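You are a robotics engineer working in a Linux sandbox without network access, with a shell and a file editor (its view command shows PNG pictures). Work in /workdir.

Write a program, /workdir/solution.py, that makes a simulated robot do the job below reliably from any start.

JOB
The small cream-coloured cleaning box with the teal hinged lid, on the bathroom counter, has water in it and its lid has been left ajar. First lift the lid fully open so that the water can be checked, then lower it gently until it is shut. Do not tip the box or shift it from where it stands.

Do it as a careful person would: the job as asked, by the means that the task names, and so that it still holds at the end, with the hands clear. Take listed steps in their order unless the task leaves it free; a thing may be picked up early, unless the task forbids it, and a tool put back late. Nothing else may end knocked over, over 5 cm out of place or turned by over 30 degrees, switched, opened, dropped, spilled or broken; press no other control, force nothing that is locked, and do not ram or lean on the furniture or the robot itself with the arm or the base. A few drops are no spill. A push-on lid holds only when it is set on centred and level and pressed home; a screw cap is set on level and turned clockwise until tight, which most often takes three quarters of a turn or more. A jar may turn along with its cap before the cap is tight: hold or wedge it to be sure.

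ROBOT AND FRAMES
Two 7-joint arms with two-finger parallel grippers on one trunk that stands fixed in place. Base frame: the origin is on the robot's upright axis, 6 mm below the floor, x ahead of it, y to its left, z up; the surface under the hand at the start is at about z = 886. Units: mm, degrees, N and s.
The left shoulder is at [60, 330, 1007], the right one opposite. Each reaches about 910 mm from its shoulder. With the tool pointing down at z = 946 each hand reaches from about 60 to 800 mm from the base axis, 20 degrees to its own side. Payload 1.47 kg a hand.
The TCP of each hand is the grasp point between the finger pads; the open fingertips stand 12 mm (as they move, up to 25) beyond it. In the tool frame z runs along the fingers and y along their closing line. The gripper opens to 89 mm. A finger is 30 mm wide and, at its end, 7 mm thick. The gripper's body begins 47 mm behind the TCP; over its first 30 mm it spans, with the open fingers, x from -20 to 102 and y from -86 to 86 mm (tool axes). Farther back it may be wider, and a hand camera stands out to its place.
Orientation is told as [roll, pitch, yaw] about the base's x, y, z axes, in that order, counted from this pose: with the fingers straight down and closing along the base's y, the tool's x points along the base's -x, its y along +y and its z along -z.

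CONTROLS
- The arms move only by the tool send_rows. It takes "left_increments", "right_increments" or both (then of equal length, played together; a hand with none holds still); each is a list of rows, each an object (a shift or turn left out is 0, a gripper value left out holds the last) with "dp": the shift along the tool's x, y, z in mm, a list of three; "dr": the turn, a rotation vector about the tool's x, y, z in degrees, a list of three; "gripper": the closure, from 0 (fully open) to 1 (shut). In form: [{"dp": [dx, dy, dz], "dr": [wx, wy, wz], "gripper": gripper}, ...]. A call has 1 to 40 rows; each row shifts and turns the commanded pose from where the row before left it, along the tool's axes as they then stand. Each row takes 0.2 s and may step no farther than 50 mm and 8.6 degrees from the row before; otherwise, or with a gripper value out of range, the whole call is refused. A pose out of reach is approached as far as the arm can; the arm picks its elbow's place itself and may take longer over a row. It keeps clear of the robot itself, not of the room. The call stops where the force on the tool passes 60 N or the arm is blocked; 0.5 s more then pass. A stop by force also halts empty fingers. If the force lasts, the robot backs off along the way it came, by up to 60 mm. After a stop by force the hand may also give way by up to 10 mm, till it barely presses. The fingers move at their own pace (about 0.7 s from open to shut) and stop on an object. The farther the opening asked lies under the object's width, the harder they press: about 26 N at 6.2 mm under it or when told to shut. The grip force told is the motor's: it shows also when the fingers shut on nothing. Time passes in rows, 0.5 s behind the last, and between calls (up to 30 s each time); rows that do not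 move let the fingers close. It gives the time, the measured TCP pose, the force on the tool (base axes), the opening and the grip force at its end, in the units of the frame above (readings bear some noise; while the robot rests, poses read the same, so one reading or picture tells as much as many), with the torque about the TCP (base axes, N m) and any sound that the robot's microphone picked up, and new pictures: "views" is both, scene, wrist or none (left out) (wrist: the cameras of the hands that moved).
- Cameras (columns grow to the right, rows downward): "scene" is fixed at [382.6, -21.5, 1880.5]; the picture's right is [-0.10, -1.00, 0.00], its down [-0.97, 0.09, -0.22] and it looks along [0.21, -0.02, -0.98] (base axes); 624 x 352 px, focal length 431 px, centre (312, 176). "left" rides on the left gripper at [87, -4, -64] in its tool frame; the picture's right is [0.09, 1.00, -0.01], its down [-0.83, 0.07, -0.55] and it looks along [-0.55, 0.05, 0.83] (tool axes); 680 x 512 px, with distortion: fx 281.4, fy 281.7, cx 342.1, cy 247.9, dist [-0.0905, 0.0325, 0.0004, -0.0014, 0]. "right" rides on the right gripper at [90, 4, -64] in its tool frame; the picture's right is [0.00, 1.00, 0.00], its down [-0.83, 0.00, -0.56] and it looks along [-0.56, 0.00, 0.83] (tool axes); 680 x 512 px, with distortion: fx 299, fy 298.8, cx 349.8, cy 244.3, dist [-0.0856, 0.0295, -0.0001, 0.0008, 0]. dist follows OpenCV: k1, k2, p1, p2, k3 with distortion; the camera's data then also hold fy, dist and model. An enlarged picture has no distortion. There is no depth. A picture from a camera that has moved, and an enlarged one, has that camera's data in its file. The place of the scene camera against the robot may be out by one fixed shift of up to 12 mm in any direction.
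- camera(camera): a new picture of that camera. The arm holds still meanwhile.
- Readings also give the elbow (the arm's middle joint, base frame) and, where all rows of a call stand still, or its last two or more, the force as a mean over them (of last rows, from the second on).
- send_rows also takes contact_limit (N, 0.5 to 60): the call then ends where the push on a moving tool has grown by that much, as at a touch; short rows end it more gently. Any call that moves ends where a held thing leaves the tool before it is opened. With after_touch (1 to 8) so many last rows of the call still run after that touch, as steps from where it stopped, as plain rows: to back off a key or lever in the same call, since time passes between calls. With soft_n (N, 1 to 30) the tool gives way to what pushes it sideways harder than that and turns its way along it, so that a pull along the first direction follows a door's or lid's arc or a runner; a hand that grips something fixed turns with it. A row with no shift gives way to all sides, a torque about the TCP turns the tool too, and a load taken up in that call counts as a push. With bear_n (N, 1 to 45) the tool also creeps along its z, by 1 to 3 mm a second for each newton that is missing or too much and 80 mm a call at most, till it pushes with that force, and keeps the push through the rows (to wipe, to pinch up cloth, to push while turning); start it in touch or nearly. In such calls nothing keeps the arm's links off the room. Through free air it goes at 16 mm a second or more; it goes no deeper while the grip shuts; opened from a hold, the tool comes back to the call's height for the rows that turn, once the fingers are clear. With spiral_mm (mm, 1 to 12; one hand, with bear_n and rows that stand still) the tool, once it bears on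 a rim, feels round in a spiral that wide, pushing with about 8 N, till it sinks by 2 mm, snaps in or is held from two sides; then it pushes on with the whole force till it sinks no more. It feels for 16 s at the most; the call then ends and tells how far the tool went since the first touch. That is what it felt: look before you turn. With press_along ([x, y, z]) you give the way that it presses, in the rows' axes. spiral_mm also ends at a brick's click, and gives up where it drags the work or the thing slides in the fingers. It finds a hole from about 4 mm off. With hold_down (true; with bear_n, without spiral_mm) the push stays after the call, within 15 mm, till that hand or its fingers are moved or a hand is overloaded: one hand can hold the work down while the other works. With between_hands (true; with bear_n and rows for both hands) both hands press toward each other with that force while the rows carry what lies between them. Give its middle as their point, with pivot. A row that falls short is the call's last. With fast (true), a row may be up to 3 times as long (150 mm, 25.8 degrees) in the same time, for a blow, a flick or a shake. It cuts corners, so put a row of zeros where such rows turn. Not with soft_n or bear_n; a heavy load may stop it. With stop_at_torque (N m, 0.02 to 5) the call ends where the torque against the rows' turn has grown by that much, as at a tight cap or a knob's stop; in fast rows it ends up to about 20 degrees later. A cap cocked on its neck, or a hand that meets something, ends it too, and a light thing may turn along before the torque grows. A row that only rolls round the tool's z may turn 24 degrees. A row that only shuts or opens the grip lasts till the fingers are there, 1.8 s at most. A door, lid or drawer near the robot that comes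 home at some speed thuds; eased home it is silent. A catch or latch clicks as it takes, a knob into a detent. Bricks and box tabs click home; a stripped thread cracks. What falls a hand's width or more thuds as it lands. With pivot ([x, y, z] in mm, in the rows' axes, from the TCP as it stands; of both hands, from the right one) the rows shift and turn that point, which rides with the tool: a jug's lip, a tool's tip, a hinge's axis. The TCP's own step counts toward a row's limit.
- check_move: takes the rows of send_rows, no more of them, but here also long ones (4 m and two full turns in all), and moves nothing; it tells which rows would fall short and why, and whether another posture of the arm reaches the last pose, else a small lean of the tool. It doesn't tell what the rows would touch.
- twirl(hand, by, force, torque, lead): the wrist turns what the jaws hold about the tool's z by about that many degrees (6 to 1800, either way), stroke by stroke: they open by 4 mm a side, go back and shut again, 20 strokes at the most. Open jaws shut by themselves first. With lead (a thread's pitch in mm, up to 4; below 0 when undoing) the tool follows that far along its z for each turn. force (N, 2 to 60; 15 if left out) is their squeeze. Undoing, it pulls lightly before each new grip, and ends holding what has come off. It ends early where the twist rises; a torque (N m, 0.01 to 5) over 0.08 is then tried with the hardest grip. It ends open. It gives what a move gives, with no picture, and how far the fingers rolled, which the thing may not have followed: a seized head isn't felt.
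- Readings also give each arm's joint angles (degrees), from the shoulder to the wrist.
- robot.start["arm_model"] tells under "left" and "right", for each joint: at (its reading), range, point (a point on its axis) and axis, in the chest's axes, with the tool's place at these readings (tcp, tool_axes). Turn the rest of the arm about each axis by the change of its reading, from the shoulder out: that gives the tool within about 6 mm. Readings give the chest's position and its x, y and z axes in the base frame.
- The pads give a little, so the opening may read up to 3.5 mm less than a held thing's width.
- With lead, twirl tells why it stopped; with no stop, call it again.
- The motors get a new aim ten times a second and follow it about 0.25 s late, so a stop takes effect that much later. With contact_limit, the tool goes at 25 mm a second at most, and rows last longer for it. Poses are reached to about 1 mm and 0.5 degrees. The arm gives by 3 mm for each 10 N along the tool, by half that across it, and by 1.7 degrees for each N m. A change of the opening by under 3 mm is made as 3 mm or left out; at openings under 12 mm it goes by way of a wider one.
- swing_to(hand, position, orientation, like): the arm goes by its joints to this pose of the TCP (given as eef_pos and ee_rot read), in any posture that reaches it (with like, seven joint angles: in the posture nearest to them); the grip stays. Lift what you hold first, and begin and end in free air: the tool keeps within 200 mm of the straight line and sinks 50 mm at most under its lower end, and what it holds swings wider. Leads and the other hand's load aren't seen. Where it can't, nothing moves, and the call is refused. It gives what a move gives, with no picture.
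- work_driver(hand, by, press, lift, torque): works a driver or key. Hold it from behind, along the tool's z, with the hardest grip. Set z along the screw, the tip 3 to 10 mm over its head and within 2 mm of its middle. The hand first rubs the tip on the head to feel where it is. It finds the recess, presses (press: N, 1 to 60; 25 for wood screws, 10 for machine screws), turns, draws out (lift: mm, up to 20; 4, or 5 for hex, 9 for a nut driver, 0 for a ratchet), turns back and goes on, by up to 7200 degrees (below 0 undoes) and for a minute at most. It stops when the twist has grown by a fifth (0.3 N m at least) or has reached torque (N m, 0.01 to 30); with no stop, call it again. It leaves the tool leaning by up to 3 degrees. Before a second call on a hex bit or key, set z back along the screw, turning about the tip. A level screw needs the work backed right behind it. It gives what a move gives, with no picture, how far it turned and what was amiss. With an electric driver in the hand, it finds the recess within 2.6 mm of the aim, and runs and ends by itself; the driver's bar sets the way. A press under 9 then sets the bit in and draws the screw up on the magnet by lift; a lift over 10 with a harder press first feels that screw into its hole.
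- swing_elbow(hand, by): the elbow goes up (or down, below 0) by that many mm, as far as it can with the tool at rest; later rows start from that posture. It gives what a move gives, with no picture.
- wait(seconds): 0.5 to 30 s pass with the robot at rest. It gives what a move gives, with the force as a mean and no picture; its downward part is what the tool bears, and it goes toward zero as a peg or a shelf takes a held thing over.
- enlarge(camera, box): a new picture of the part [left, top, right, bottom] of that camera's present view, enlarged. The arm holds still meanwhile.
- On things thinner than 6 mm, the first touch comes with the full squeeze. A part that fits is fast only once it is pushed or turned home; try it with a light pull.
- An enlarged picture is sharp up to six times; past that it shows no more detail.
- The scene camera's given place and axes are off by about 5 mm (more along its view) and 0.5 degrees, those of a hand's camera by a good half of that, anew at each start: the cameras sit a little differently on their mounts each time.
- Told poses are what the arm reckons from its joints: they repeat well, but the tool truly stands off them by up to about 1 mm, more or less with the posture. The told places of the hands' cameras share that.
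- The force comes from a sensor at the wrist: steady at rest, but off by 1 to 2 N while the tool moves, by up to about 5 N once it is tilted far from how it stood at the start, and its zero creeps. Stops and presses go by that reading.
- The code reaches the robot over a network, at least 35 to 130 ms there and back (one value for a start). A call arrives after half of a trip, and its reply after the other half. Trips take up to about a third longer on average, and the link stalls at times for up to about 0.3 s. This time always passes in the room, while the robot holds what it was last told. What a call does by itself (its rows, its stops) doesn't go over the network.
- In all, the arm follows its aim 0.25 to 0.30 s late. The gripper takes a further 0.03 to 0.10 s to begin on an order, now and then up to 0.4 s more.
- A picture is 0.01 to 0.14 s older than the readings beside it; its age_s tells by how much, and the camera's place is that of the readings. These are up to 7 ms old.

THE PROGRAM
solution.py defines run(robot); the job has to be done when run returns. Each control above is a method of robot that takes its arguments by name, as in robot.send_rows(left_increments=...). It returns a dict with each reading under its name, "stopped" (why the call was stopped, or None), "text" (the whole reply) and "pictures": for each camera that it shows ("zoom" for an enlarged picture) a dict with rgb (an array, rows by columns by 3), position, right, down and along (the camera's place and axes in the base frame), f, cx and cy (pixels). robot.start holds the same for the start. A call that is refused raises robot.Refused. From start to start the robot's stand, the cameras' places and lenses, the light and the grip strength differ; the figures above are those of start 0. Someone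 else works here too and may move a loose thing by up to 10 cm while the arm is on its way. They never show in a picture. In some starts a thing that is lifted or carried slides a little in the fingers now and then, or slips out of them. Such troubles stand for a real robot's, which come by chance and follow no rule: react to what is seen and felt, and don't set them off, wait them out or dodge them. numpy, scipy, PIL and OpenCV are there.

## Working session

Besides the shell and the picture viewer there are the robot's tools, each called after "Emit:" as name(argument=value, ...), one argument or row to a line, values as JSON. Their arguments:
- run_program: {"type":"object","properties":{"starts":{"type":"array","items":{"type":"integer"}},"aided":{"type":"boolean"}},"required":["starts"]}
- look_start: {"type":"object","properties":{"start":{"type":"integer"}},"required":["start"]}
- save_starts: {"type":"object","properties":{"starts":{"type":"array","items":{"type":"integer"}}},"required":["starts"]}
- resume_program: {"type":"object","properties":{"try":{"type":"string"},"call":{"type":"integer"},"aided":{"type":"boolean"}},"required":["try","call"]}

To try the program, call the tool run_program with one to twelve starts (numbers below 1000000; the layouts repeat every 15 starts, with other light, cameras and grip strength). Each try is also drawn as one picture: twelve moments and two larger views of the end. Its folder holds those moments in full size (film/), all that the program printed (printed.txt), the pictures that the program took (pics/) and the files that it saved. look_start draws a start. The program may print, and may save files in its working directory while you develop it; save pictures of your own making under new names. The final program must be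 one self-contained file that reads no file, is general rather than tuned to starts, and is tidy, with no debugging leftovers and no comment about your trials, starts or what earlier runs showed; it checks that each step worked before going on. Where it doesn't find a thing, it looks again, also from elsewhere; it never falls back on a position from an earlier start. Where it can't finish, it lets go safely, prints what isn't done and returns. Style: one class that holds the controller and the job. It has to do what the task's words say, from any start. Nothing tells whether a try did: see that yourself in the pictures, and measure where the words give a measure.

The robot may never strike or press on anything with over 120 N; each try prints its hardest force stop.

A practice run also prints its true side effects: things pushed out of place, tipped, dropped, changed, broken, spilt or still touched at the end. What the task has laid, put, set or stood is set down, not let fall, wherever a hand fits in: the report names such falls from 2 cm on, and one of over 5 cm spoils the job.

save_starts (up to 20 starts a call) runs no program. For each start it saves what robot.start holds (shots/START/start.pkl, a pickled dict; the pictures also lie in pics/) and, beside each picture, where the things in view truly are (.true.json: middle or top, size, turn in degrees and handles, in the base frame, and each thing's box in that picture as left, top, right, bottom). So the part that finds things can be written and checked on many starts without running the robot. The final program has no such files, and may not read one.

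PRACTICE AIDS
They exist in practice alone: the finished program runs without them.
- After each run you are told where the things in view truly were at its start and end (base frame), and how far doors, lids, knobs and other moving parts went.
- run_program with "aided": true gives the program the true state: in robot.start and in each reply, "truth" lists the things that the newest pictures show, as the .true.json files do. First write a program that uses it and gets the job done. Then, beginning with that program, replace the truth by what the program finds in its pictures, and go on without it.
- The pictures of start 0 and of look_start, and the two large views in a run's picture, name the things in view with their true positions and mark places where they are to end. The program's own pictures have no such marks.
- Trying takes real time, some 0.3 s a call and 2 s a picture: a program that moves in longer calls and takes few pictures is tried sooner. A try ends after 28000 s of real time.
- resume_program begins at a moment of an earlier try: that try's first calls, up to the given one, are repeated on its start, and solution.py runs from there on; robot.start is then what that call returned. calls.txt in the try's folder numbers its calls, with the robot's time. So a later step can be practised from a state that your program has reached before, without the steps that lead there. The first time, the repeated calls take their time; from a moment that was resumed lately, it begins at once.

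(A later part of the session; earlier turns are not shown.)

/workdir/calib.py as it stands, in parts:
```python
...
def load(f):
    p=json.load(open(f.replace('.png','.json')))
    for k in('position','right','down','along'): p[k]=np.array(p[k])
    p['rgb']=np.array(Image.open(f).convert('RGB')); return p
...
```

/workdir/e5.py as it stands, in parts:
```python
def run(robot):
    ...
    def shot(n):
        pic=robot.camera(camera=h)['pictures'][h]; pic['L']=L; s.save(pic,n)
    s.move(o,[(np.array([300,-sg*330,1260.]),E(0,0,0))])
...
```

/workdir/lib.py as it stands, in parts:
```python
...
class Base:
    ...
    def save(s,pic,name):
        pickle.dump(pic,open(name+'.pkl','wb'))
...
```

```bash
cd /workdir; cat > core.py <<'E'
"""Lift the lid of the cleaning box fully open, then ease it shut.

The box is found by fitting the outlines of its lid, tab, display and button to a
picture. The lid stays where it is put, so it is steered with the shut fingertips
instead of being gripped: that way the hand cannot drag the box along. Both ends
of the lid's travel are felt for in tiny steps and then confirmed by camera.

Box frame: origin in the middle of the hinge, x toward the back, y along the
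hinge, z up. A box state is [x, y, z, yaw, lid angle]. Units: mm, degrees, N, s.
"""
import cv2
import numpy as np
from scipy.ndimage import map_coordinates
from scipy.optimize import least_squares
from scipy.spatial.transform import Rotation


class LidJob:
    # Parts of the lid: spans out from the hinge, along the hinge and through the lid.
    PLATE = ((2.0, 120.0), (-98.8, 98.8), (-5.0, 1.3))
    TAB = ((120.0, 133.5), (-24.5, 24.5), (-4.0, -0.2))
    TAB_END, UNDERSIDE, TOPSIDE = 135.0, -5.0, 1.0
    FULLY_OPEN = 98.0
    # Marks on the control panel, in the box frame.
    DISPLAY = ((-160.8, -139.3), (5.1, 54.7), (-64.9,))
    BUTTON, BUTTON_RADIUS, BUTTON_HEIGHT = (-150.0, -54.9, -64.4), 10.4, 4.4

    # Shut fingers: how far they stand beyond the TCP, and half their width.
    FINGER_TIP, FINGER_HALF = 25.0, 15.0
    # How steeply the fingers point below the horizontal while they work the lid.
    SLOPE = 45.0
    # Viewpoints: x and z of the TCP in the box frame, and the fingers' slope.
    HIGH_VIEW, LOW_VIEW = (-225.0, 205.0, 78.0), (-210.0, 75.0, 43.0)
    SIDE = {"left": 1.0, "right": -1.0}
    GUARD_FORCE = 3.5
    TRIES = 4

    def __init__(self, robot):
        self.robot = robot
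        self.reading = robot.start
        self.hand = None
        self.box = None
        self.camera_error = np.zeros(3)
        self.far_slope = self.SLOPE
        self.hinge_drag = 0.0
        self.at_lid = False

    # ------------------------------------------------------------------ the job

    def run(self):
        left_to_do = "the lid has been neither opened fully nor shut"
        try:
            self.find_box(self.robot.start["pictures"].values())
            self.survey()
            self.work_lid(self.lift_lid, self.FULLY_OPEN)
            left_to_do = "the lid has been opened fully but is not shut"
            self.reading = self.robot.wait(seconds=2.0)  # the water lies open to view
            self.work_lid(self.lower_lid, 0.0)
            print("Done: the lid was opened fully and is now shut.")
        except (RuntimeError, self.robot.Refused) as trouble:
            print(f"Not done: {left_to_do} ({trouble}).")
        try:
            self.let_go()
            if self.hand:
                self.park(self.hand)
        except (RuntimeError, self.robot.Refused) as trouble:
            print(f"The hand could not be drawn back all the way ({trouble}).")

    def work_lid(self, stroke, goal):
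        """Repeat a stroke until both touch and camera put the lid at the goal angle."""
        for _ in range(self.TRIES):
            felt = stroke()
            self.let_go()
            seen, _ = self.look(self.HIGH_VIEW)
            if felt and self.in_place(seen) and abs(seen[4] - goal) < 3.0:
                self.box[4] = goal
                return
            self.survey()
            if felt and abs(self.box[4] - goal) < 3.0:
                return
        raise RuntimeError(f"it stands at {self.box[4]:.0f} degrees")

    def lift_lid(self):
        """Push the lid up from below. True if its end stop was felt."""
        first = self.box[4] - 5.0
        under = self.lifting_pose(first)
        self.travel([self.drawn_back(under, 40.0)])
        self.at_lid = True
        if not self.glide([under]):
            return False
        seen, _ = self.look()
        if seen is not None and not self.in_place(seen):
            return False

        midway = max(first, self.FULLY_OPEN - 18.0)
        if not self.glide(self.arc(self.lifting_pose, first, midway)):
            return False
        loaded = self.force_after()
        if not self.glide([self.lifting_pose(midway - 2.0)]):
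            return False
        free = self.force_after()
        self.hinge_drag = max(0.0, (free - loaded) @ self.lid_normal(midway))

        if not self.glide(self.arc(self.lifting_pose, midway - 2.0, self.FULLY_OPEN - 4.0), 10.0):
            return False
        onward = self.lid_normal(self.FULLY_OPEN)
        if not self.feel(onward, free, self.hinge_drag + 0.8, step=0.4):
            return False
        # The touch places the hinge more exactly than the camera does.
        slip = (self.pose(self.hand)[0] - self.lifting_pose(self.FULLY_OPEN)[0]) @ onward
        self.box[:3] += slip * onward
        return True

    def lower_lid(self):
        """Reach over the tab and bring the lid down slowly. True if its seat was felt."""
        first = self.box[4] + 5.5
        behind = self.lowering_pose(first)
        outward = self.lid_normal(first - 90.0)
        over = (behind[0] + 20.0 * outward, behind[1])
        self.travel([self.drawn_back(over, 50.0)])
        self.at_lid = True
        nearly = min(first, 12.0)
        if not (self.glide([over, behind])
                and self.glide(self.arc(self.lowering_pose, first, nearly))
                and self.glide(self.arc(self.lowering_pose, nearly, 3.0), 6.0)):
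            return False
        return self.feel(-self.lid_normal(0.0), self.force_after(), 2.5, step=0.7)

    def let_go(self):
        """Slide the fingers lengthwise away from the lid."""
        if self.at_lid:
            self.move(self.hand, [self.drawn_back(self.pose(self.hand), 50.0)], speed=40.0)
            self.at_lid = False

    # ------------------------------------------------- where the fingers belong

    @staticmethod
    def yawed(yaw):
        return Rotation.from_euler("z", yaw, degrees=True).as_matrix()

    @staticmethod
    def lid_axes(angle):
        """Columns: out from the hinge, along it and up through the lid, in the box frame."""
        c, s = np.cos(np.radians(angle)), np.sin(np.radians(angle))
        return np.array([[-c, 0.0, s], [0.0, 1.0, 0.0], [s, 0.0, c]])

    @staticmethod
    def tool_axes(slope, yaw):
        turn = Rotation.from_euler("yz", [slope - 90.0, yaw], degrees=True)
        return turn.as_matrix() @ np.diag([-1.0, 1.0, -1.0])

    @staticmethod
    def drawn_back(pose, by):
        return pose[0] - by * pose[1][:, 2], pose[1]

    @staticmethod
    def arc(pose_at, first, last):
        count = max(1, int(np.ceil(abs(last - first) / 2.0)))
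        return [pose_at(angle) for angle in np.linspace(first, last, count + 1)[1:]]

    def lid_normal(self, angle):
        return self.yawed(self.box[3]) @ self.lid_axes(angle)[:, 2]

    def slope_at(self, angle):
        return np.interp(angle, [50.0, 76.0], [self.SLOPE, self.far_slope])

    def finger_pose(self, angle, face, overlap, heading, edge):
        """Pose with one edge of the fingertips lying `overlap` beyond the tab's end."""
        corner = self.lid_axes(angle) @ [self.TAB_END, 0.0, face]
        corner -= overlap * self.lid_axes(heading)[:, 0]
        axes = self.tool_axes(self.slope_at(angle), self.box[3])
        place = self.box[:3] + self.yawed(self.box[3]) @ corner
        return place - axes @ [edge, 0.0, self.FINGER_TIP], axes

    def lifting_pose(self, angle):
        """The tab rides on the fingers until the lid is steeper; then their tips push it."""
        overlap = np.interp(angle, [5.0, 19.0], [9.0, 25.0])
        heading = max(angle, self.slope_at(angle))
        return self.finger_pose(angle, self.UNDERSIDE, overlap, heading, -self.FINGER_HALF)

    def lowering_pose(self, angle):
        """The fingers draw the tab along until the lid is flatter; then their tips press it.

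        While the lid is steep they slide outward over the tab, so that they cannot wedge.
        """
        overlap = np.interp(angle, [48.0, 68.0, 76.0, 98.0], [26.0, 16.0, 16.0, 21.0])
        heading = min(angle, self.slope_at(angle))
        return self.finger_pose(angle, self.TOPSIDE, overlap, heading, self.FINGER_HALF)

    def fit_slope_to_reach(self):
        """Take the steepest slope at which the arm easily reaches behind the open lid."""
        for self.far_slope in np.arange(self.SLOPE, 24.0, -3.0):
            place, axes = self.lowering_pose(self.FULLY_OPEN + 5.5)
            rows = self.rows(self.hand, [(place + [10.0, 0.0, 20.0], axes)], 2000.0, 180.0)
            reply = self.robot.check_move(**{f"{self.hand}_increments": rows})
            if "fall short" not in reply["text"]:
                return
        raise RuntimeError("the box is out of reach")

    # ------------------------------------------------------------- arm control

    def pose(self, hand):
        turn = Rotation.from_euler("xyz", self.reading[f"{hand}_ee_rot"], degrees=True)
        place = np.array(self.reading[f"{hand}_eef_pos"], float)
        return place, turn.as_matrix() @ self.tool_axes(90.0, 0.0)

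    def rows(self, hand, poses, step, turn):
        """Rows that lead through the poses, none longer than `step` and `turn`."""
        place, axes = self.pose(hand)
        rows = []
        for goal, goal_axes in poses:
            spin = Rotation.from_matrix(axes.T @ goal_axes).as_rotvec(degrees=True)
            size = max(np.linalg.norm(goal - place) / step, np.linalg.norm(spin) / turn)
            count = max(1, int(np.ceil(size)))
            for _ in range(count):
                rows.append({"dp": (axes.T @ (goal - place) / count).tolist(),
                             "dr": (spin / count).tolist(), "gripper": 1.0})
                axes = axes @ Rotation.from_rotvec(spin / count, degrees=True).as_matrix()
            place = goal
        return rows

    def move(self, hand, poses, speed=150.0, **options):
        """Go through the poses with shut fingers. True if the last one was reached."""
        rows = self.rows(hand, poses, 0.2 * speed, 6.0)
        for first in range(0, len(rows), 40):
            part = {f"{hand}_increments": rows[first:first + 40]}
            self.reading = self.robot.send_rows(**part, **options)
            if self.reading["stopped"]:
                return False
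        return np.linalg.norm(self.pose(hand)[0] - poses[-1][0]) < 6.0

    def travel(self, poses):
        """Move through free air."""
        if not self.move(self.hand, poses, speed=100.0):
            raise RuntimeError("the arm did not get to the box")

    def glide(self, poses, speed=25.0):
        """Move at the lid, stopping at anything stiffer than its hinge."""
        return self.move(self.hand, poses, speed, contact_limit=self.GUARD_FORCE + self.hinge_drag)

    def park(self, hand):
        side = self.SIDE[hand]
        rest = np.array([320.0, 330.0 * side, 1260.0]), self.tool_axes(80.0, 0.0)
        if not self.move(hand, [rest]) and self.reading["stopped"]:
            raise RuntimeError(f"the {hand} arm is blocked")

    def force_after(self, shift=(0.0, 0.0, 0.0)):
        """Shift the tool a little and give the force on it once it rests."""
        rows = [{"dp": (self.pose(self.hand)[1].T @ shift).tolist()}, {}, {}, {}, {}]
        self.reading = self.robot.send_rows(**{f"{self.hand}_increments": rows})
        force = self.reading.get(f"{self.hand}_mean force", self.reading[f"{self.hand}_ft_force"])
        return np.array(force, float)

    def feel(self, direction, free, threshold, step):
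        """Creep along until the push, counted from the `free` reading, passes the threshold."""
        for _ in range(int(18.0 / step)):
            if (free - self.force_after(step * direction)) @ direction > threshold:
                return True
        return False

    # --------------------------------------------------------- finding the box

    def find_box(self, pictures=()):
        """Place the box roughly, looking around if need be, and give it to the nearer hand."""
        self.box = self.sight(pictures, least=0.4)
        lookouts = [(hand, y, yaw) for y, yaw in ((120.0, -10.0), (330.0, -15.0), (330.0, 25.0))
                    for hand in self.SIDE]
        while self.box is None:
            if not lookouts:
                raise RuntimeError("the box was not found")
            hand, y, yaw = lookouts.pop(0)
            side = self.SIDE[hand]
            self.move(hand, [(np.array([430.0, y * side, 1250.0]), self.tool_axes(75.0, yaw * side))])
            self.box = self.sight([self.picture(hand), self.picture("scene")], least=0.4)
            self.park(hand)
        self.hand, idle = ("left", "right") if self.box[1] > 0.0 else ("right", "left")
        self.park(idle)

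    def survey(self):
        """Measure the box from two viewpoints, which also shows how far the camera is off."""
        self.camera_error = np.zeros(3)
        for aside in (0.0, 0.0, 35.0, -35.0, 60.0):
            high, high_axes = self.look(self.HIGH_VIEW, aside)
            if high is None:
                self.park(self.hand)
                self.find_box()
                continue
            self.box = high
            low, low_axes = self.look(self.LOW_VIEW, 0.5 * aside)
            if self.in_place(low, within=15.0) and abs(low[4] - high[4]) < 4.0:
                break
        else:
            raise RuntimeError("no two views of the box agree")
        change = high_axes - low_axes
        self.camera_error = np.linalg.solve(change.T @ change + 0.04 * np.eye(3),
                                            change.T @ (high - low)[:3])
        self.box = 0.5 * (high + low)
        self.box[:3] = low[:3] - low_axes @ self.camera_error
        self.fit_slope_to_reach()

    def look(self, view=None, aside=0.0):
        """The box state that the working hand sees (or None), and the tool's axes there."""
        if view:
            x, z, slope = view
            place = self.box[:3] + self.yawed(self.box[3]) @ [x, aside * self.SIDE[self.hand], z]
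            self.move(self.hand, [(place, self.tool_axes(slope, self.box[3]))], speed=120.0)
            if self.reading["stopped"]:
                raise RuntimeError("the arm is blocked")
        self.reading = self.robot.wait(seconds=0.5)
        axes = self.pose(self.hand)[1]
        seen = self.sight([self.picture(self.hand)], least=0.55)
        if seen is not None:
            seen[:3] -= axes @ self.camera_error
        return seen, axes

    def in_place(self, seen, within=9.0):
        return (seen is not None and np.linalg.norm(seen[:3] - self.box[:3]) < within
                and abs(seen[3] - self.box[3]) < 3.0)

    def picture(self, camera):
        return self.robot.camera(camera=camera)["pictures"][camera]

    # ------------------------------------------------------------------- vision

    def sight(self, pictures, least):
        """The box state that fits one of the pictures best, if at least that well."""
        best = None
        for picture in pictures:
            rgb = cv2.GaussianBlur(np.asarray(picture["rgb"], np.float32), (0, 0), 0.8)
            red, green = rgb[..., 0].copy(), rgb[..., 1].copy()
            teal = green - red * float(np.median(green / (red + 1.0)))
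            for guess in self.guesses(picture, green, teal):
                # The display is a dark patch once its digits are wiped out.
                depth = (self.parts(guess)[2][0] - picture["position"]) @ picture["along"]
                stroke = int(7.0 * picture["f"] / depth) | 1
                dark = -0.5 * cv2.morphologyEx(red, cv2.MORPH_OPEN, np.ones((stroke, stroke)))
                state, quality = self.refine(picture, (teal, teal, dark, teal), guess)
                if quality > least:
                    best, least = state, quality
        return best

    def guesses(self, picture, green, teal):
        """Rough box states, each from a glowing patch and a teal spot beside it."""
        window = np.ones((15, 15))
        glow = np.minimum(2.0 * teal, cv2.morphologyEx(green, cv2.MORPH_TOPHAT, window))
        digits = cv2.dilate((glow > 0.45 * glow.max()).astype(np.uint8), np.ones((5, 13)))
        displays = self.blobs(digits, np.maximum(glow, 0.0) ** 2)[:4]
        spots = [spot for level in (12.0, 30.0) for spot in self.blobs(teal > level, teal)[:30]]
        display = self.corners(self.DISPLAY).mean(axis=0)
        spacing = display[1] - self.BUTTON[1]
        found = []
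        for toward_display in self.rays(picture, displays):
            for toward_spot in self.rays(picture, spots):
                if max(toward_display[2], toward_spot[2]) > -0.1:
                    continue
                across = toward_spot / toward_spot[2] - toward_display / toward_display[2]
                drop = spacing / max(np.linalg.norm(across), 1e-6)
                yaw = np.degrees(np.arctan2(-across[0], across[1]))
                place = picture["position"] - drop * toward_display / toward_display[2]
                if abs(yaw) < 50.0 and 830.0 < place[2] < 1030.0 and drop > 40.0:
                    hinge = place - self.yawed(yaw) @ display
                    states = [np.array([*hinge, yaw, angle]) for angle in range(0, 101, 2)]
                    scores = [self.lid_contrast(picture, teal, state) for state in states]
                    found.append((max(scores), states[int(np.argmax(scores))]))
        return [state for _, state in sorted(found, key=lambda item: -item[0])[:3]]

    @staticmethod
    def blobs(mask, weight):
        """Centres of the mask's patches, the weightiest first."""
        count, labels, stats, centres = cv2.connectedComponentsWithStats(mask.astype(np.uint8))
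        mass = np.bincount(labels.ravel(), weight.ravel(), count)
        return [centres[i] + 0.5 for i in np.argsort(-mass) if i and stats[i, cv2.CC_STAT_AREA] > 15]

    def lid_contrast(self, picture, teal, state):
        """How much more teal the picture is just inside the lid's outline than just outside."""
        _, pixels, normals = self.outline(picture, self.parts(state)[0])
        profile = self.profiles(teal, pixels, normals, np.array([-5.0, -3.0, -1.0, 3.0, 5.0]))
        step = profile[:, :3].max(axis=1) - np.maximum(profile[:, 3:].mean(axis=1), 0.0)
        return np.clip(step, 0.0, 25.0).mean()

    def refine(self, picture, images, state):
        """Draw the model's outlines onto the picture's edges; also give the share that match."""
        for reach in (8.0, 5.0, 3.0, 3.0):
            parts = self.parts(state)
            edges = [self.edges(picture, image, part, reach) for image, part in zip(images, parts)]

            def misses(trial):
                return [((self.project(picture, mix @ part) - found) * normals).sum(axis=1) * clear
                        for part, (mix, found, normals, clear) in zip(self.parts(trial), edges)]

            state = least_squares(lambda trial: np.concatenate(misses(trial)), state,
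                                  loss="cauchy", f_scale=0.25 * reach, max_nfev=15).x
        shares = [np.mean(edge[3] & (np.abs(miss) < 1.5)) for edge, miss in zip(edges, misses(state))]
        return state, np.dot(shares, [0.4, 0.2, 0.25, 0.15])

    def edges(self, picture, image, part, reach):
        """For points along a part's outline, the picture's strongest edge within reach."""
        mix, pixels, normals = self.outline(picture, part)
        offsets = np.arange(-reach, reach + 0.1, 0.25)
        fall = (self.profiles(image, pixels, normals, offsets - 1.0)
                - self.profiles(image, pixels, normals, offsets + 1.0))
        best = offsets[fall.argmax(axis=1)]
        inside = np.all((pixels > reach) & (pixels < np.array(image.shape[::-1]) - reach), axis=1)
        clear = inside & (fall.max(axis=1) > 5.0) & (np.abs(best) < reach)
        return mix, pixels + best[:, None] * normals, normals, clear

    def outline(self, picture, part):
        """Points round a convex part: as mixes of its corners, in pixels, and their normals."""
        flat = self.project(picture, part)
        ring = cv2.convexHull(flat.astype(np.float32), returnPoints=False)[:, 0]
        following = np.roll(ring, -1)
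        sides = flat[following] - flat[ring]
        lengths = np.linalg.norm(sides, axis=1) + 1e-9
        ends = np.cumsum(lengths)
        count = int(np.clip(ends[-1] / 4.0, 12, 200))
        along = (np.arange(count) + 0.5) * ends[-1] / count
        side = np.searchsorted(ends, along)
        rest = ((ends[side] - along) / lengths[side])[:, None]
        unit = np.eye(len(part))
        mix = rest * unit[ring[side]] + (1.0 - rest) * unit[following[side]]
        normals = sides[side, ::-1] * [1.0, -1.0] / lengths[side, None]
        return mix, self.project(picture, mix @ part), normals

    @staticmethod
    def profiles(image, pixels, normals, offsets):
        at = pixels[:, None] - 0.5 + offsets[:, None] * normals[:, None]
        return map_coordinates(image, [at[..., 1], at[..., 0]], order=1, mode="nearest")

    @staticmethod
    def corners(spans):
        return np.array([[a, b, c] for a in spans[0] for b in spans[1] for c in spans[2]])

    def parts(self, state):
        """Corners of the lid plate, the tab, the display and the button, in the base frame."""
        lid, turn = self.lid_axes(state[4]).T, self.yawed(state[3]).T
        round_twice = np.linspace(0.0, 4.0 * np.pi, 32, endpoint=False)
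        button = np.column_stack([self.BUTTON_RADIUS * np.cos(round_twice),
                                  self.BUTTON_RADIUS * np.sin(round_twice),
                                  self.BUTTON_HEIGHT * np.repeat([-0.5, 0.5], 16)])
        shapes = (self.corners(self.PLATE) @ lid, self.corners(self.TAB) @ lid,
                  self.corners(self.DISPLAY), button + self.BUTTON)
        return [shape @ turn + state[:3] for shape in shapes]

    @staticmethod
    def lens(picture):
        """A camera's axes (as rows), its matrix and its distortion."""
        axes = np.array([picture["right"], picture["down"], picture["along"]], float)
        matrix = np.array([[picture["f"], 0.0, picture["cx"]],
                           [0.0, picture.get("fy", picture["f"]), picture["cy"]], [0.0, 0.0, 1.0]])
        return axes, matrix, np.array(picture.get("dist", np.zeros(5)), float)

    def project(self, picture, points):
        axes, matrix, distortion = self.lens(picture)
        seen = (points - picture["position"]) @ axes.T
        seen[:, 2] = np.maximum(seen[:, 2], 20.0)
        return cv2.projectPoints(seen, np.zeros(3), np.zeros(3), matrix, distortion)[0][:, 0]

    def rays(self, picture, pixels):
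        if not pixels:
            return []
        axes, matrix, distortion = self.lens(picture)
        flat = cv2.undistortPoints(np.array(pixels)[:, None], matrix, distortion)[:, 0]
        return flat @ axes[:2] + axes[2]


def run(robot):
    LidJob(robot).run()
E
cat > tv.py <<'E'
import pickle,json,os,time,sys,numpy as np,types
from core import LidJob
np.set_printoptions(suppress=True,precision=1,linewidth=200)
class J(LidJob):
    def refine(s,*a):
        r=super().refine(*a); s.q.append(round(float(r[1]),2)); return r
j=J(types.SimpleNamespace(start=None))
for s in sorted(map(int,os.listdir('shots'))):
    if len(sys.argv)>1 and s<int(sys.argv[1]): continue
    d=pickle.load(open(f'shots/{s}/start.pkl','rb'))
    l=[x for x in json.load(open(f'shots/{s}/pics/000_scene.true.json'))['things'] if x['name']=='ultrasonic cleaner lid'][0]
    T=np.array([*l['pivot'],np.degrees(np.arctan2(-l['axis'][0],l['axis'][1])),l['now']])
    out=[]; t=time.process_time()
    for c,p in d['pictures'].items():
        j.q=[]; b=j.sight([p],0.0)
        out.append(f"{c[0]} {max(j.q,default=0):.2f} "+('-' if b is None else '%3.0f %2.0f %3.0f'%(np.linalg.norm((b-T)[:3]),*(b-T)[3:])))
    print(s,' | '.join(out),round(time.process_time()-t,1),set(p.get('model') for p in d['pictures'].values())-{None,'radial'} or '')
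E
python3 tv.py
```

```text
0 s 0.97   7  0   0 | r 0.65   7 -0  -1 | l 0.59  10 -0  -0 0.4 
1 s 0.81  20  0   1 | r 0.67   5  0  -0 | l 0.61   6 -1  -1 0.4 
2 s 0.87  11 -0  -1 | r 0.76   5  1  -1 | l 0.70   4  0   0 0.3 
3 s 0.95  26 -0  -0 | r 0.70   4  1  -1 | l 0.73  93 -0   8 0.3 
4 s 0.90  28 -0  -0 | r 0.60   6  0  -1 | l 0.72   6  0  -1 0.4 
5 s 0.95   8  0  -0 | r 0.75   6  0  -0 | l 0.83  16 -0  -1 0.4 
6 s 0.94  22  0  -1 | r 0.71  62  2   7 | l 0.66   3 -1  -1 0.3 
7 s 0.91  12 -0  -1 | r 0.51   6 -0   1 | l 0.75  12  0  -1 0.5 
8 s 0.96  13  0  -1 | r 0.61  73  2   7 | l 0.78   7 -1  -0 0.3 
9 s 0.94  14  0  -0 | r 0.61   5  1   0 | l 0.89   8  1  -0 0.4 
10 s 0.83  17 -0  -1 | r 0.61 120  3  11 | l 0.89  12  1  -0 0.4 
11 s 0.93  26 -0   1 | r 0.50   4  1   0 | l 0.78   8 -0  -1 0.4 
12 s 0.77  23 -0  57 | r 0.48  94  2   9 | l 0.87   5  0  -1 0.6 
13 s 0.88   9 -0  -1 | r 0.67   2  0  -0 | l 0.87  12  0  -1 0.5 
14 s 0.87  10 -0  -0 | r 0.50   3 -0   0 | l 0.88   4 -0  -0 0.3 
15 s 0.88  14  0  -0 | r 0.73   3 -0  -1 | l 0.68   4  0  -0 0.4 
16 s 0.92  19  0  -0 | r 0.56   3  0  -0 | l 0.59   8 -0  -1 0.4 
17 s 0.84  21  0  -1 | r 0.62   2  0   0 | l 0.80  11 -0  -1 0.4 
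18 s 0.94  21 -0   2 | r 0.63  70 -1   7 | l 0.68   6 -1  -1 0.4 
19 s 0.94  18 -0   1 | r 0.67   2 -0  -0 | l 0.51   2 -0  -0 0.5 
20 s 0.94  15 -0  -1 | r 0.72   4  1  -0 | l 0.67   4 -0  -1 0.5 
21 s 0.92  20 -1  -0 | r 0.47   9 -1  -0 | l 0.69  76 -1   7 0.5 
22 s 0.85   8 -0  -6 | r 0.43  86 -1   8 | l 0.69   5 -0  -0 0.3 
23 s 0.93  12  1  -0 | r 0.54   4  1   1 | l 0.75   7 -0  -1 0.4 
24 s 0.87  25  1   1 | r 0.54   5  0   0 | l 0.56   3  0   0 0.3 
25 s 0.93  22  0  -0 | r 0.65   6  1  -1 | l 0.81   4  0  -1 0.5 
26 s 0.88  23  0   0 | r 0.56   6  0   0 | l 0.83   2  0  -1 0.4 
27 s 0.88  20 -0   0 | r 0.55   9 -0   1 | l 0.83   8 -0  -0 0.4 
28 s 0.96  28 -0   1 | r 0.69   7  1  -0 | l 0.83   4 -0  -0 0.5 
29 s 0.97  19 -0  -0 | r 0.63   5  0  -0 | l 0.79   3 -1  -1 0.4 
30 s 0.91  16  0   0 | r 0.81   8 -1  -1 | l 0.72   3 -1  -1 0.4 
31 s 0.97  20 -0  -0 | r 0.65   9  0   1 | l 0.67   8 -0   0 0.5 
32 s 0.93  13 -0  -0 | r 0.57   3  0   0 | l 0.78   4 -0   0 0.3 
33 s 0.89  21  0  -0 | r 0.65  79  2   6 | l 0.62   9 -1  -1 0.3 
34 s 0.90  15 -0  -1 | r 0.60   4  1  -1 | l 0.72   4 -1  -1 0.3 
35 s 0.95  16  1  -0 | r 0.82   7  1  -1 | l 0.61   5 -0  -0 0.3 
36 s 0.97  22 -0  -1 | r 0.62  65  1   6 | l 0.90   6 -0  -0 0.3 
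37 s 0.89  22  0  -0 | r 0.44  79  0   8 | l 0.91   8  0  -0 0.4 
38 s 0.97  11 -0   0 | r 0.59   4  1  -0 | l 0.69   7  0  -1 0.4 
39 s 0.90  19  0  -0 | r 0.67   8  0   0 | l 0.55   4 -0  -0 0.4 
```

```bash
cd /workdir; cat > ov.py <<'E'
import pickle,json,os,time,sys,numpy as np,types,cv2
from core import LidJob
from PIL import Image
np.set_printoptions(suppress=True,precision=1,linewidth=200)
class J(LidJob):
    def refine(s,*a):
        r=super().refine(*a); print('  guess',a[2],'->',r[0],round(r[1],2)); return r
j=J(types.SimpleNamespace(start=None))
def overlay(p,b,size=(640,480)):
    if b is None: return Image.fromarray(p['rgb']).rotate(180).resize(size)
    U=np.concatenate([j.outline(p,x)[1] for x in j.parts(b)]); c=(U.min(0)+U.max(0))/2; k=min(np.array(size)/(np.ptp(U,axis=0)+30))
    M=np.array([[-k,0,size[0]/2+k*(c[0]-.5)],[0,-k,size[1]/2+k*(c[1]-.5)]])
    im=cv2.warpAffine(p['rgb'],M,size,flags=cv2.INTER_CUBIC)
    for u in (U-.5)@M[:,:2].T+M[:,2]: cv2.circle(im,(int(round(u[0])),int(round(u[1]))),1,(255,0,0),-1)
    return Image.fromarray(im)
if __name__=='__main__':
    W=Image.new('RGB',(1500,375))
    for k,(s,c) in enumerate([(3,'left'),(6,'right'),(12,'scene')]):
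        p=pickle.load(open(f'shots/{s}/start.pkl','rb'))['pictures'][c]; print(s,{k:v for k,v in p.items() if k in('f','fy','cx','cy','dist','model')})
        W.paste(overlay(p,j.sight([p],0),(500,375)),(500*k,0))
    W.save('m1.png')
E
python3 ov.py
```

```text
3 {'f': 265.3, 'cx': 349.1, 'cy': 261.5, 'fy': 265.6, 'dist': array([-0.1,  0. ,  0. , -0. ,  0. ]), 'model': 'radial'}
  guess [769.3 -11.8 995.8   1.2  24. ] -> [828.  -38.8 936.8   0.7  33.1] 0.73
6 {'f': 320.6, 'cx': 323.8, 'cy': 252.7, 'fy': 321.0, 'dist': array([-0.1,  0. , -0. ,  0. ,  0. ]), 'model': 'radial'}
  guess [767.5  90.5 989.9   2.2  26. ] -> [800.6 115.2 954.8   7.4  31.6] 0.71
  guess [768.3  97.7 990.1   4.9  26. ] -> [800.6 115.  954.9   7.5  31.6] 0.71
12 {'f': 468.9, 'cx': 312.0, 'cy': 176.0}
  guess [729.1  86.5 955.2  -1.3  82. ] -> [727.   97.9 980.1   3.6  82.2] 0.76
  guess [729.   85.1 956.9  -1.8  82. ] -> [727.   98.2 979.8   3.6  82.2] 0.77
  guess [ 343.7 -178.1 1076.1   22.4    4. ] -> [ 398.9 -150.3 1178.2   23.5   -3.4] 0.13
```

View /workdir/m1.png

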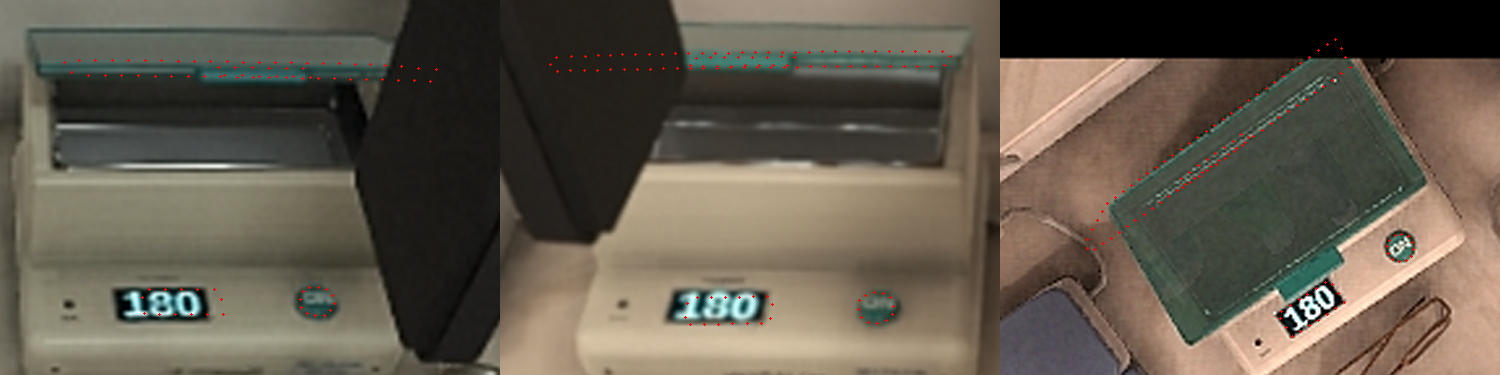

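```bash
cd /workdir; python3 - <<'E'
s=open('core.py').read()
s=s.replace('''                # The display is a dark patch once its digits are wiped out.
                depth = (self.parts(guess)[2][0] - picture["position"]) @ picture["along"]
                stroke = int(7.0 * picture["f"] / depth) | 1
                dark = -0.5 * cv2.morphologyEx(red, cv2.MORPH_OPEN, np.ones((stroke, stroke)))
                state, quality = self.refine(picture, (teal, teal, dark, teal), guess)
''','''                state, quality = self.refine(picture, red, teal, guess)
''')
s=s.replace('''    def refine(self, picture, images, state):
        """Draw the model's outlines onto the picture's edges; also give the share that match."""
        for reach in (8.0, 5.0, 3.0, 3.0):
''','''    def refine(self, picture, red, teal, state):
        """Draw the model's outlines onto the picture's edges; also give the share that match."""
        depth = (self.parts(state)[2][0] - picture["position"]) @ picture["along"]
        per_mm = picture["f"] / max(depth, 100.0)
        # The display is a dark patch once its digits are wiped out.
        stroke = int(7.0 * per_mm) | 1
        dark = -0.5 * cv2.morphologyEx(red, cv2.MORPH_OPEN, np.ones((stroke, stroke)))
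        images = teal, teal, dark, teal
        for reach in np.maximum(2.5, per_mm * np.array([5.0, 4.0, 3.0, 2.0, 2.0])):
''')
s=s.replace('''        _, pixels, normals = self.outline(picture, self.parts(state)[0])
        profile = self.profiles(teal, pixels, normals, np.array([-5.0, -3.0, -1.0, 3.0, 5.0]))
        step = profile[:, :3].max(axis=1) - np.maximum(profile[:, 3:].mean(axis=1), 0.0)
        return np.clip(step, 0.0, 25.0).mean()
''','''        total = 0.0
        for part in self.parts(state)[:2]:
            _, pixels, normals = self.outline(picture, part)
            profile = self.profiles(teal, pixels, normals, np.array([-5.0, -3.0, -1.0, 3.0, 5.0]))
            step = profile[:, :3].max(axis=1) - np.maximum(profile[:, 3:].mean(axis=1), 0.0)
            total += np.clip(step, 0.0, 25.0).mean()
        return total
''')
s=s.replace("offsets = np.arange(-reach, reach + 0.1, 0.25)","offsets = np.linspace(-reach, reach, 41)")
open('core.py','w').write(s)
E
python3 tv.py | awk '{printf "%s\n",$0}' | cut -c1-75
cat > dev.py <<'E'


import pickle
np.set_printoptions(suppress=True, precision=1, linewidth=200)
class Dev(LidJob):
    n=0; T=None; log=[]
    def say(s,*a): open('log.txt','a').write(' '.join(map(str,a))+'\n')
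    def truth(s,r):
        for l in r.get('truth') or []:
            if l['name']=='ultrasonic cleaner lid':
                s.T=np.array([*l['pivot'],np.degrees(np.arctan2(-l['axis'][0],l['axis'][1])),l['now']])
    def err(s,b): return b if b is None or s.T is None else b-s.T
    def picture(s,c):
        r=s.robot.camera(camera=c); s.truth(r); p=r['pictures'][c]; s.n+=1
        pickle.dump(dict(p,T=s.T,axes=s.pose(s.hand)[1] if s.hand else None),open(f'v{s.n}.pkl','wb')); return p
    def refine(s,*a):
        r=super().refine(*a); s.q.append(round(float(r[1]),2)); return r
    def sight(s,*a,**k):
        s.q=[]; b=super().sight(*a,**k); s.say('sight',s.n,max(s.q,default=0),b,'err',s.err(b)); return b
    def survey(s):
        super().survey(); s.say('SURVEY',s.err(s.box),'cam',s.camera_error,'slope',s.far_slope,s.hand)
    def move(s,hand,poses,*a,**k):
        ok=super().move(hand,poses,*a,**k)
        if not ok: s.say('MOVE FAILED',s.reading['stopped'],s.pose(hand)[0]-poses[-1][0],s.reading[hand+'_joint angles'],s.reading[hand+'_ft_force'])
        else: s.say('  mv',s.reading['clock'],s.pose(hand)[0]-poses[-1][0],s.reading[hand+'_joint angles'],s.reading[hand+'_elbow'],s.reading[hand+'_ft_force'])
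        s.odd(); return ok
    def odd(s):
        for l in s.reading['text'].split('\n'):
            if not l.startswith(('left','right','chest','clock')): s.say('TEXT',l)
    def force_after(s,*a):
        f=super().force_after(*a); s.log.append((f,s.pose(s.hand)[0])); s.odd(); return f
    def feel(s,d,free,th,step):
        s.log=[]; p=s.pose(s.hand)[0]; ok=super().feel(d,free,th,step)
        s.say('FEEL',ok,round(th,2),np.array([(free-f)@d for f,_ in s.log]),'\n    pos',np.array([(q-p)@d for _,q in s.log]))
        if s.T is not None:
            r=s.robot.camera(camera=s.hand)
            s.say('  TRUE',[(x.get('now'),x.get('pivot'),x.get('tilt'),x.get('foot_top_z')) for x in r['truth'] if x['name'] in('ultrasonic cleaner','ultrasonic cleaner lid')])
        return ok
    def lift_lid(s):
        ok=super().lift_lid(); s.say('LIFT',ok,s.err(s.box)[:4]); return ok
def run(robot):
    d=Dev(robot); d.truth(robot.start); d.run()
E
cat core.py dev.py > solution.py
```

```text
0 s 0.97   7  0   0 | r 0.66   8 -0  -1 | l 0.57  10 -0  -0 0.5 
1 s 0.82  20  0   1 | r 0.69   5  0  -0 | l 0.62   6 -1  -1 0.5 
2 s 0.87  10 -0  -1 | r 0.76   4  1  -1 | l 0.71   4  0   0 0.5 
3 s 0.95  26 -0  -0 | r 0.71   4  1  -1 | l 0.80   3 -0  -0 0.3 
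4 s 0.91  27 -0  -0 | r 0.62   6  0  -1 | l 0.72   6  0  -1 0.6 
5 s 0.95   7  0  -1 | r 0.75   6  0   0 | l 0.83  16 -0  -1 0.5 
6 s 0.94  22  0  -0 | r 0.77   7  0  -0 | l 0.66   3 -1  -1 0.3 
7 s 0.91  12 -0  -1 | r 0.51   7 -0   2 | l 0.74  11 -0  -1 0.6 
8 s 0.96  13  0  -1 | r 0.66   4 -0  -0 | l 0.77   7 -1  -0 0.4 
9 s 0.94  14  0  -0 | r 0.61   5  1   0 | l 0.88   8  1  -0 0.5 
10 s 0.83  17 -0  -1 | r 0.64   2  1  -1 | l 0.88  11  1  -0 0.5 
11 s 0.93  26 -0   1 | r 0.50   4  0   0 | l 0.77   8 -0  -1 0.6 
12 s 0.88  17 -0  -0 | r 0.55   4  1  -0 | l 0.87   6  0  -1 0.8 
13 s 0.89   9 -0  -1 | r 0.59   2 -0   0 | l 0.90  12  0  -1 0.7 
14 s 0.87  10 -0  -0 | r 0.49   3 -0   0 | l 0.85   4 -0  -0 0.4 
15 s 0.87  14  0  -0 | r 0.71   2 -1  -1 | l 0.68   4  0  -0 0.5 
16 s 0.94  19  0  -0 | r 0.57   3  0  -0 | l 0.58   9 -0  -1 0.6 
17 s 0.87  21  0  -1 | r 0.61   3  0   0 | l 0.79  11 -0  -1 0.6 
18 s 0.93  20 -0   2 | r 0.66   6 -1   0 | l 0.65   5 -1  -1 0.5 
19 s 0.94  18 -0   1 | r 0.67   3 -0  -0 | l 0.51   2 -0  -0 0.6 
20 s 0.95  15 -0  -1 | r 0.71   4  1  -0 | l 0.70   4 -0  -1 0.6 
21 s 0.91  20 -1  -0 | r 0.48   8 -1   0 | l 0.82   7 -1  -1 0.6 
22 s 0.84   8 -0  -6 | r 0.51   8 -0   1 | l 0.70   5 -0  -0 0.5 
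23 s 0.93  12  1  -0 | r 0.55   4  1   1 | l 0.77   7  0  -1 0.5 
24 s 0.87  25  1   1 | r 0.54   4  0   0 | l 0.56   2  0   0 0.3 
25 s 0.93  23  0  -1 | r 0.65   6  1  -1 | l 0.80   5  0  -1 0.5 
26 s 0.88  23  0   0 | r 0.59   6  0   0 | l 0.82   3  0  -1 0.6 
27 s 0.88  20 -1   0 | r 0.56   9 -1   1 | l 0.83   8 -0  -0 0.5 
28 s 0.34  23 -11  -2 | r 0.71   7  1  -0 | l 0.83   4 -0  -0 0.6 
29 s 0.97  19 -0  -0 | r 0.64   5  0  -0 | l 0.81   3 -1  -1 0.6 
30 s 0.93  16  0   0 | r 0.79   8 -1  -1 | l 0.71   3 -1  -1 0.6 
31 s 0.97  21 -0   0 | r 0.66   9  0   1 | l 0.58   9  0  -2 0.7 
32 s 0.93  14 -0  -0 | r 0.57   3  0   0 | l 0.79   4 -0   0 0.4 
33 s 0.89  21  0  -0 | r 0.74   3  0  -1 | l 0.62   8 -1  -1 0.4 
34 s 0.93  14 -0  -1 | r 0.63   4  1  -0 | l 0.66   5 -1  -1 0.5 
35 s 0.96  16  1   0 | r 0.82   7  1  -1 | l 0.60   5 -0  -0 0.5 
36 s 0.97  22 -0  -1 | r 0.69   6 -0  -1 | l 0.89   6 -0  -0 0.3 
37 s 0.89  22  0  -0 | r 0.48   1  0   0 | l 0.88   8  0  -0 0.5 
38 s 0.95  11 -0   0 | r 0.61   3  0  -0 | l 0.67   7 -0  -1 0.5 
39 s 0.93  19  0  -0 | r 0.65   8  0   0 | l 0.55   4  0  -0 0.5 
```

Emit:
run_program(
  starts=[0,3,7],
  aided=true,
)

```text
start 0: the program ran to its end; ended at 120 s after 71 calls; force stops 0; side effects: none; picture: runs/008_start0/film.png
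truly, at the start (base frame, mm): ultrasonic cleaner lid middle [632.0, -42.0, 1021.0], turned to 25.0 degrees (shut 0.0, open 98.0); dental retainer middle [472.0, 101.0, 890.0], turned -13.0 degrees; ultrasonic cleaner start button middle [539.0, -93.0, 933.0], slid to -0.0 (shut 0.0, open 3.0); spectacles middle [452.0, -42.0, 906.0], turned -79.0 degrees; silver bangle middle [469.0, -202.0, 890.0], turned -6.0 degrees; tablet middle [409.0, -310.0, 892.0], turned -151.0 degrees; ultraviolet steriliser start button middle [567.0, 176.0, 918.0], slid to -0.0 (shut 0.0, open 3.0); tablet middle [434.0, -301.0, 892.0], turned -43.0 degrees; pill dish middle [425.0, -310.0, 891.0], turned -43.0 degrees; toothbrush middle [487.0, 234.0, 894.0], turned -95.0 degrees; tablet middle [429.0, -325.0, 892.0], turned 65.0 degrees; facial steamer switch middle [548.0, -312.0, 930.0], slid to 0.0 (shut 0.0, open 12.0); toothbrush middle [522.0, 273.0, 894.0], turned -90.0 degrees; ultraviolet steriliser plug middle [745.0, 124.0, 1041.0], turned -92.0 degrees; ultrasonic cleaner plug middle [732.0, -186.0, 1041.0], turned -92.0 degrees; steriliser lid middle [635.0, 258.0, 935.0], turned to -0.0 degrees (shut 0.0, open 100.0)
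truly, at the end (base frame, mm): ultrasonic cleaner lid middle [627.0, -42.0, 995.0], turned to -0.0 degrees (shut 0.0, open 98.0); tablet middle [409.0, -310.0, 892.0], turned -151.0 degrees; tablet middle [429.0, -325.0, 892.0], turned 65.0 degrees; pill dish middle [425.0, -310.0, 891.0], turned -43.0 degrees; tablet middle [434.0, -301.0, 892.0], turned -43.0 degrees; rinsing cup middle [474.0, -462.0, 923.0], turned 57.0 degrees; facial steamer switch middle [548.0, -312.0, 930.0], slid to 0.0 (shut 0.0, open 12.0); toothbrush head middle [663.0, 467.0, 1093.0], turned -92.0 degrees; tooth mug middle [520.0, 463.0, 931.0], turned -2.0 degrees; toothbrush middle [487.0, 234.0, 894.0], turned -95.0 degrees; silver bangle middle [469.0, -202.0, 890.0], turned -6.0 degrees; toothbrush middle [522.0, 273.0, 894.0], turned -90.0 degrees; electric toothbrush button middle [649.0, 468.0, 1013.0], slid to -0.0 (shut 0.0, open 3.0); facial steamer middle [602.0, -301.0, 971.0], turned -92.0 degrees; ultraviolet steriliser start button middle [567.0, 176.0, 918.0], slid to -0.0 (shut 0.0, open 3.0)
truly, parts that move: ultrasonic cleaner lid turns from 0 (shut) to 98 (open) degrees: 25 at the start, -0 to 98 on the way, -0 at the end; ultrasonic cleaner start button slides from 0 (shut) to 3 (open) mm: -0 at the start, -0 to -0 on the way, -0 at the end; ultraviolet steriliser start button slides from 0 (shut) to 3 (open) mm: -0 at the start, -0 to -0 on the way, -0 at the end; facial steamer switch slides from 0 (shut) to 12 (open) mm: 0 at the start, 0 to 0 on the way, 0 at the end; steriliser lid turns from 0 (shut) to 100 (open) degrees: -0 at the start, -0 to -0 on the way, -0 at the end; heat guard spray pump slides from 0 (shut) to 6 (open) mm: -0 at the start, -0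 to -0 on the way, -0 at the end; hand lotion pump bottle pump slides from 0 (shut) to 12 (open) mm: -0 at the start, -0 to -0 on the way, -0 at the end; electric toothbrush button slides from 0 (shut) to 3 (open) mm: -0 at the start, -0 to -0 on the way, -0 at the end
Done: the lid was opened fully and is now shut.

start 3: the program ran to its end; ended at 125 s after 79 calls; force stops 0; side effects: none; picture: runs/008_start3/film.png
truly, at the start (base frame, mm): ultrasonic cleaner lid middle [707.0, -11.0, 1024.0], turned to 25.0 degrees (shut 0.0, open 98.0); spectacles middle [518.0, -30.0, 909.0], turned -54.0 degrees; hand cream tube middle [533.0, 161.0, 971.0], turned 179.0 degrees; ultrasonic cleaner start button middle [617.0, -67.0, 935.0], slid to -0.0 (shut 0.0, open 3.0); silver bangle middle [577.0, -168.0, 892.0], turned 1.0 degrees; tablet middle [548.0, -288.0, 894.0], turned -139.0 degrees; tablet middle [570.0, -275.0, 894.0], turned -31.0 degrees; pill dish middle [564.0, -286.0, 894.0], turned -31.0 degrees; tablet middle [570.0, -299.0, 894.0], turned 77.0 degrees; facial steamer switch middle [639.0, -286.0, 933.0], slid to 0.0 (shut 0.0, open 12.0)
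truly, at the end (base frame, mm): ultrasonic cleaner lid middle [702.0, -11.0, 997.0], turned to -0.0 degrees (shut 0.0, open 98.0); hand cream tube middle [533.0, 161.0, 971.0], turned 179.0 degrees; toothbrush middle [523.0, 311.0, 896.0], turned -105.0 degrees; tablet middle [548.0, -288.0, 894.0], turned -139.0 degrees; tooth mug middle [565.0, 487.0, 938.0], turned 1.0 degrees; rinsing cup middle [594.0, -390.0, 924.0], turned 3.0 degrees; pill dish middle [564.0, -286.0, 894.0], turned -31.0 degrees; tablet middle [570.0, -299.0, 894.0], turned 77.0 degrees; tablet middle [570.0, -275.0, 894.0], turned -31.0 degrees; toothbrush middle [578.0, 297.0, 896.0], turned -87.0 degrees
truly, parts that move: ultrasonic cleaner lid turns from 0 (shut) to 98 (open) degrees: 25 at the start, -0 to 98 on the way, -0 at the end; ultrasonic cleaner start button slides from 0 (shut) to 3 (open) mm: -0 at the start, -0 to -0 on the way, -0 at the end; facial steamer switch slides from 0 (shut) to 12 (open) mm: 0 at the start, 0 to 0 on the way, 0 at the end; face wash bottle flip lid turns from 0 (shut) to 150 (open) degrees: -0 at the start, -0 to -0 on the way, -0 at the end; ultraviolet steriliser start button slides from 0 (shut) to 3 (open) mm: -0 at the start, -0 to -0 on the way, -0 at the end; heat guard spray pump slides from 0 (shut) to 6 (open) mm: -0 at the start, -0 to -0 on the way, -0 at the end
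Done: the lid was opened fully and is now shut.

start 7: the program ran to its end; ended at 198 s after 127 calls; force stops 0; side effects: none; picture: runs/008_start7/film.png
truly, at the start (base frame, mm): ultrasonic cleaner lid middle [698.0, 135.0, 1008.0], turned to 25.0 degrees (shut 0.0, open 98.0); face mist spray pump middle [499.0, 330.0, 1048.0], slid to -0.0 (shut 0.0, open 6.0); face mist spray middle [499.0, 330.0, 948.0], turned 47.0 degrees; tablet middle [549.0, -159.0, 879.0], turned -123.0 degrees; spectacles middle [485.0, 104.0, 894.0], turned -114.0 degrees; tablet middle [568.0, -139.0, 879.0], turned -15.0 degrees; pill dish middle [564.0, -153.0, 879.0], turned -15.0 degrees; tablet middle [574.0, -164.0, 879.0], turned 93.0 degrees; silver bangle middle [581.0, -34.0, 877.0], turned 6.0 degrees; ultrasonic cleaner start button middle [613.0, 70.0, 920.0], slid to -0.0 (shut 0.0, open 3.0); dental retainer middle [494.0, 228.0, 877.0], turned 6.0 degrees; facial steamer switch middle [653.0, -146.0, 917.0], slid to 0.0 (shut 0.0, open 12.0); rinsing cup middle [578.0, -274.0, 911.0], turned 18.0 degrees; toothbrush middle [449.0, 389.0, 880.0], turned -94.0 degrees
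truly, at the end (base frame, mm): ultrasonic cleaner lid middle [696.0, 134.0, 982.0], turned to -0.0 degrees (shut 0.0, open 98.0); face mist spray pump middle [499.0, 330.0, 1048.0], slid to -0.0 (shut 0.0, open 6.0); face mist spray middle [499.0, 330.0, 948.0], turned 47.0 degrees; toothbrush middle [449.0, 389.0, 880.0], turned -94.0 degrees; dental retainer middle [494.0, 228.0, 877.0], turned 6.0 degrees; rinsing cup middle [578.0, -274.0, 911.0], turned 18.0 degrees
truly, parts that move: ultrasonic cleaner lid turns from 0 (shut) to 98 (open) degrees: 25 at the start, -0 to 98 on the way, -0 at the end; face mist spray pump slides from 0 (shut) to 6 (open) mm: -0 at the start, -0 to -0 on the way, -0 at the end; ultrasonic cleaner start button slides from 0 (shut) to 3 (open) mm: -0 at the start, -0 to -0 on the way, -0 at the end; facial steamer switch slides from 0 (shut) to 12 (open) mm: 0 at the start, 0 to 0 on the way, 0 at the end; ultraviolet steriliser start button slides from 0 (shut) to 3 (open) mm: -0 at the start, -0 to -0 on the way, -0 at the end; face wash bottle flip lid turns from 0 (shut) to 150 (open) degrees: -0 at the start, -0 to -0 on the way, -0 at the end; steriliser lid turns from 0 (shut) to 100 (open) degrees: -0 at the start, -0 to -0 on the way, -0 at the end; heat guard spray pump slides from 0 (shut) to 6 (open) mm: -0 at the start, -0 to -0 on the way, -0 at the end
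Done: the lid was opened fully and is now shut.
```

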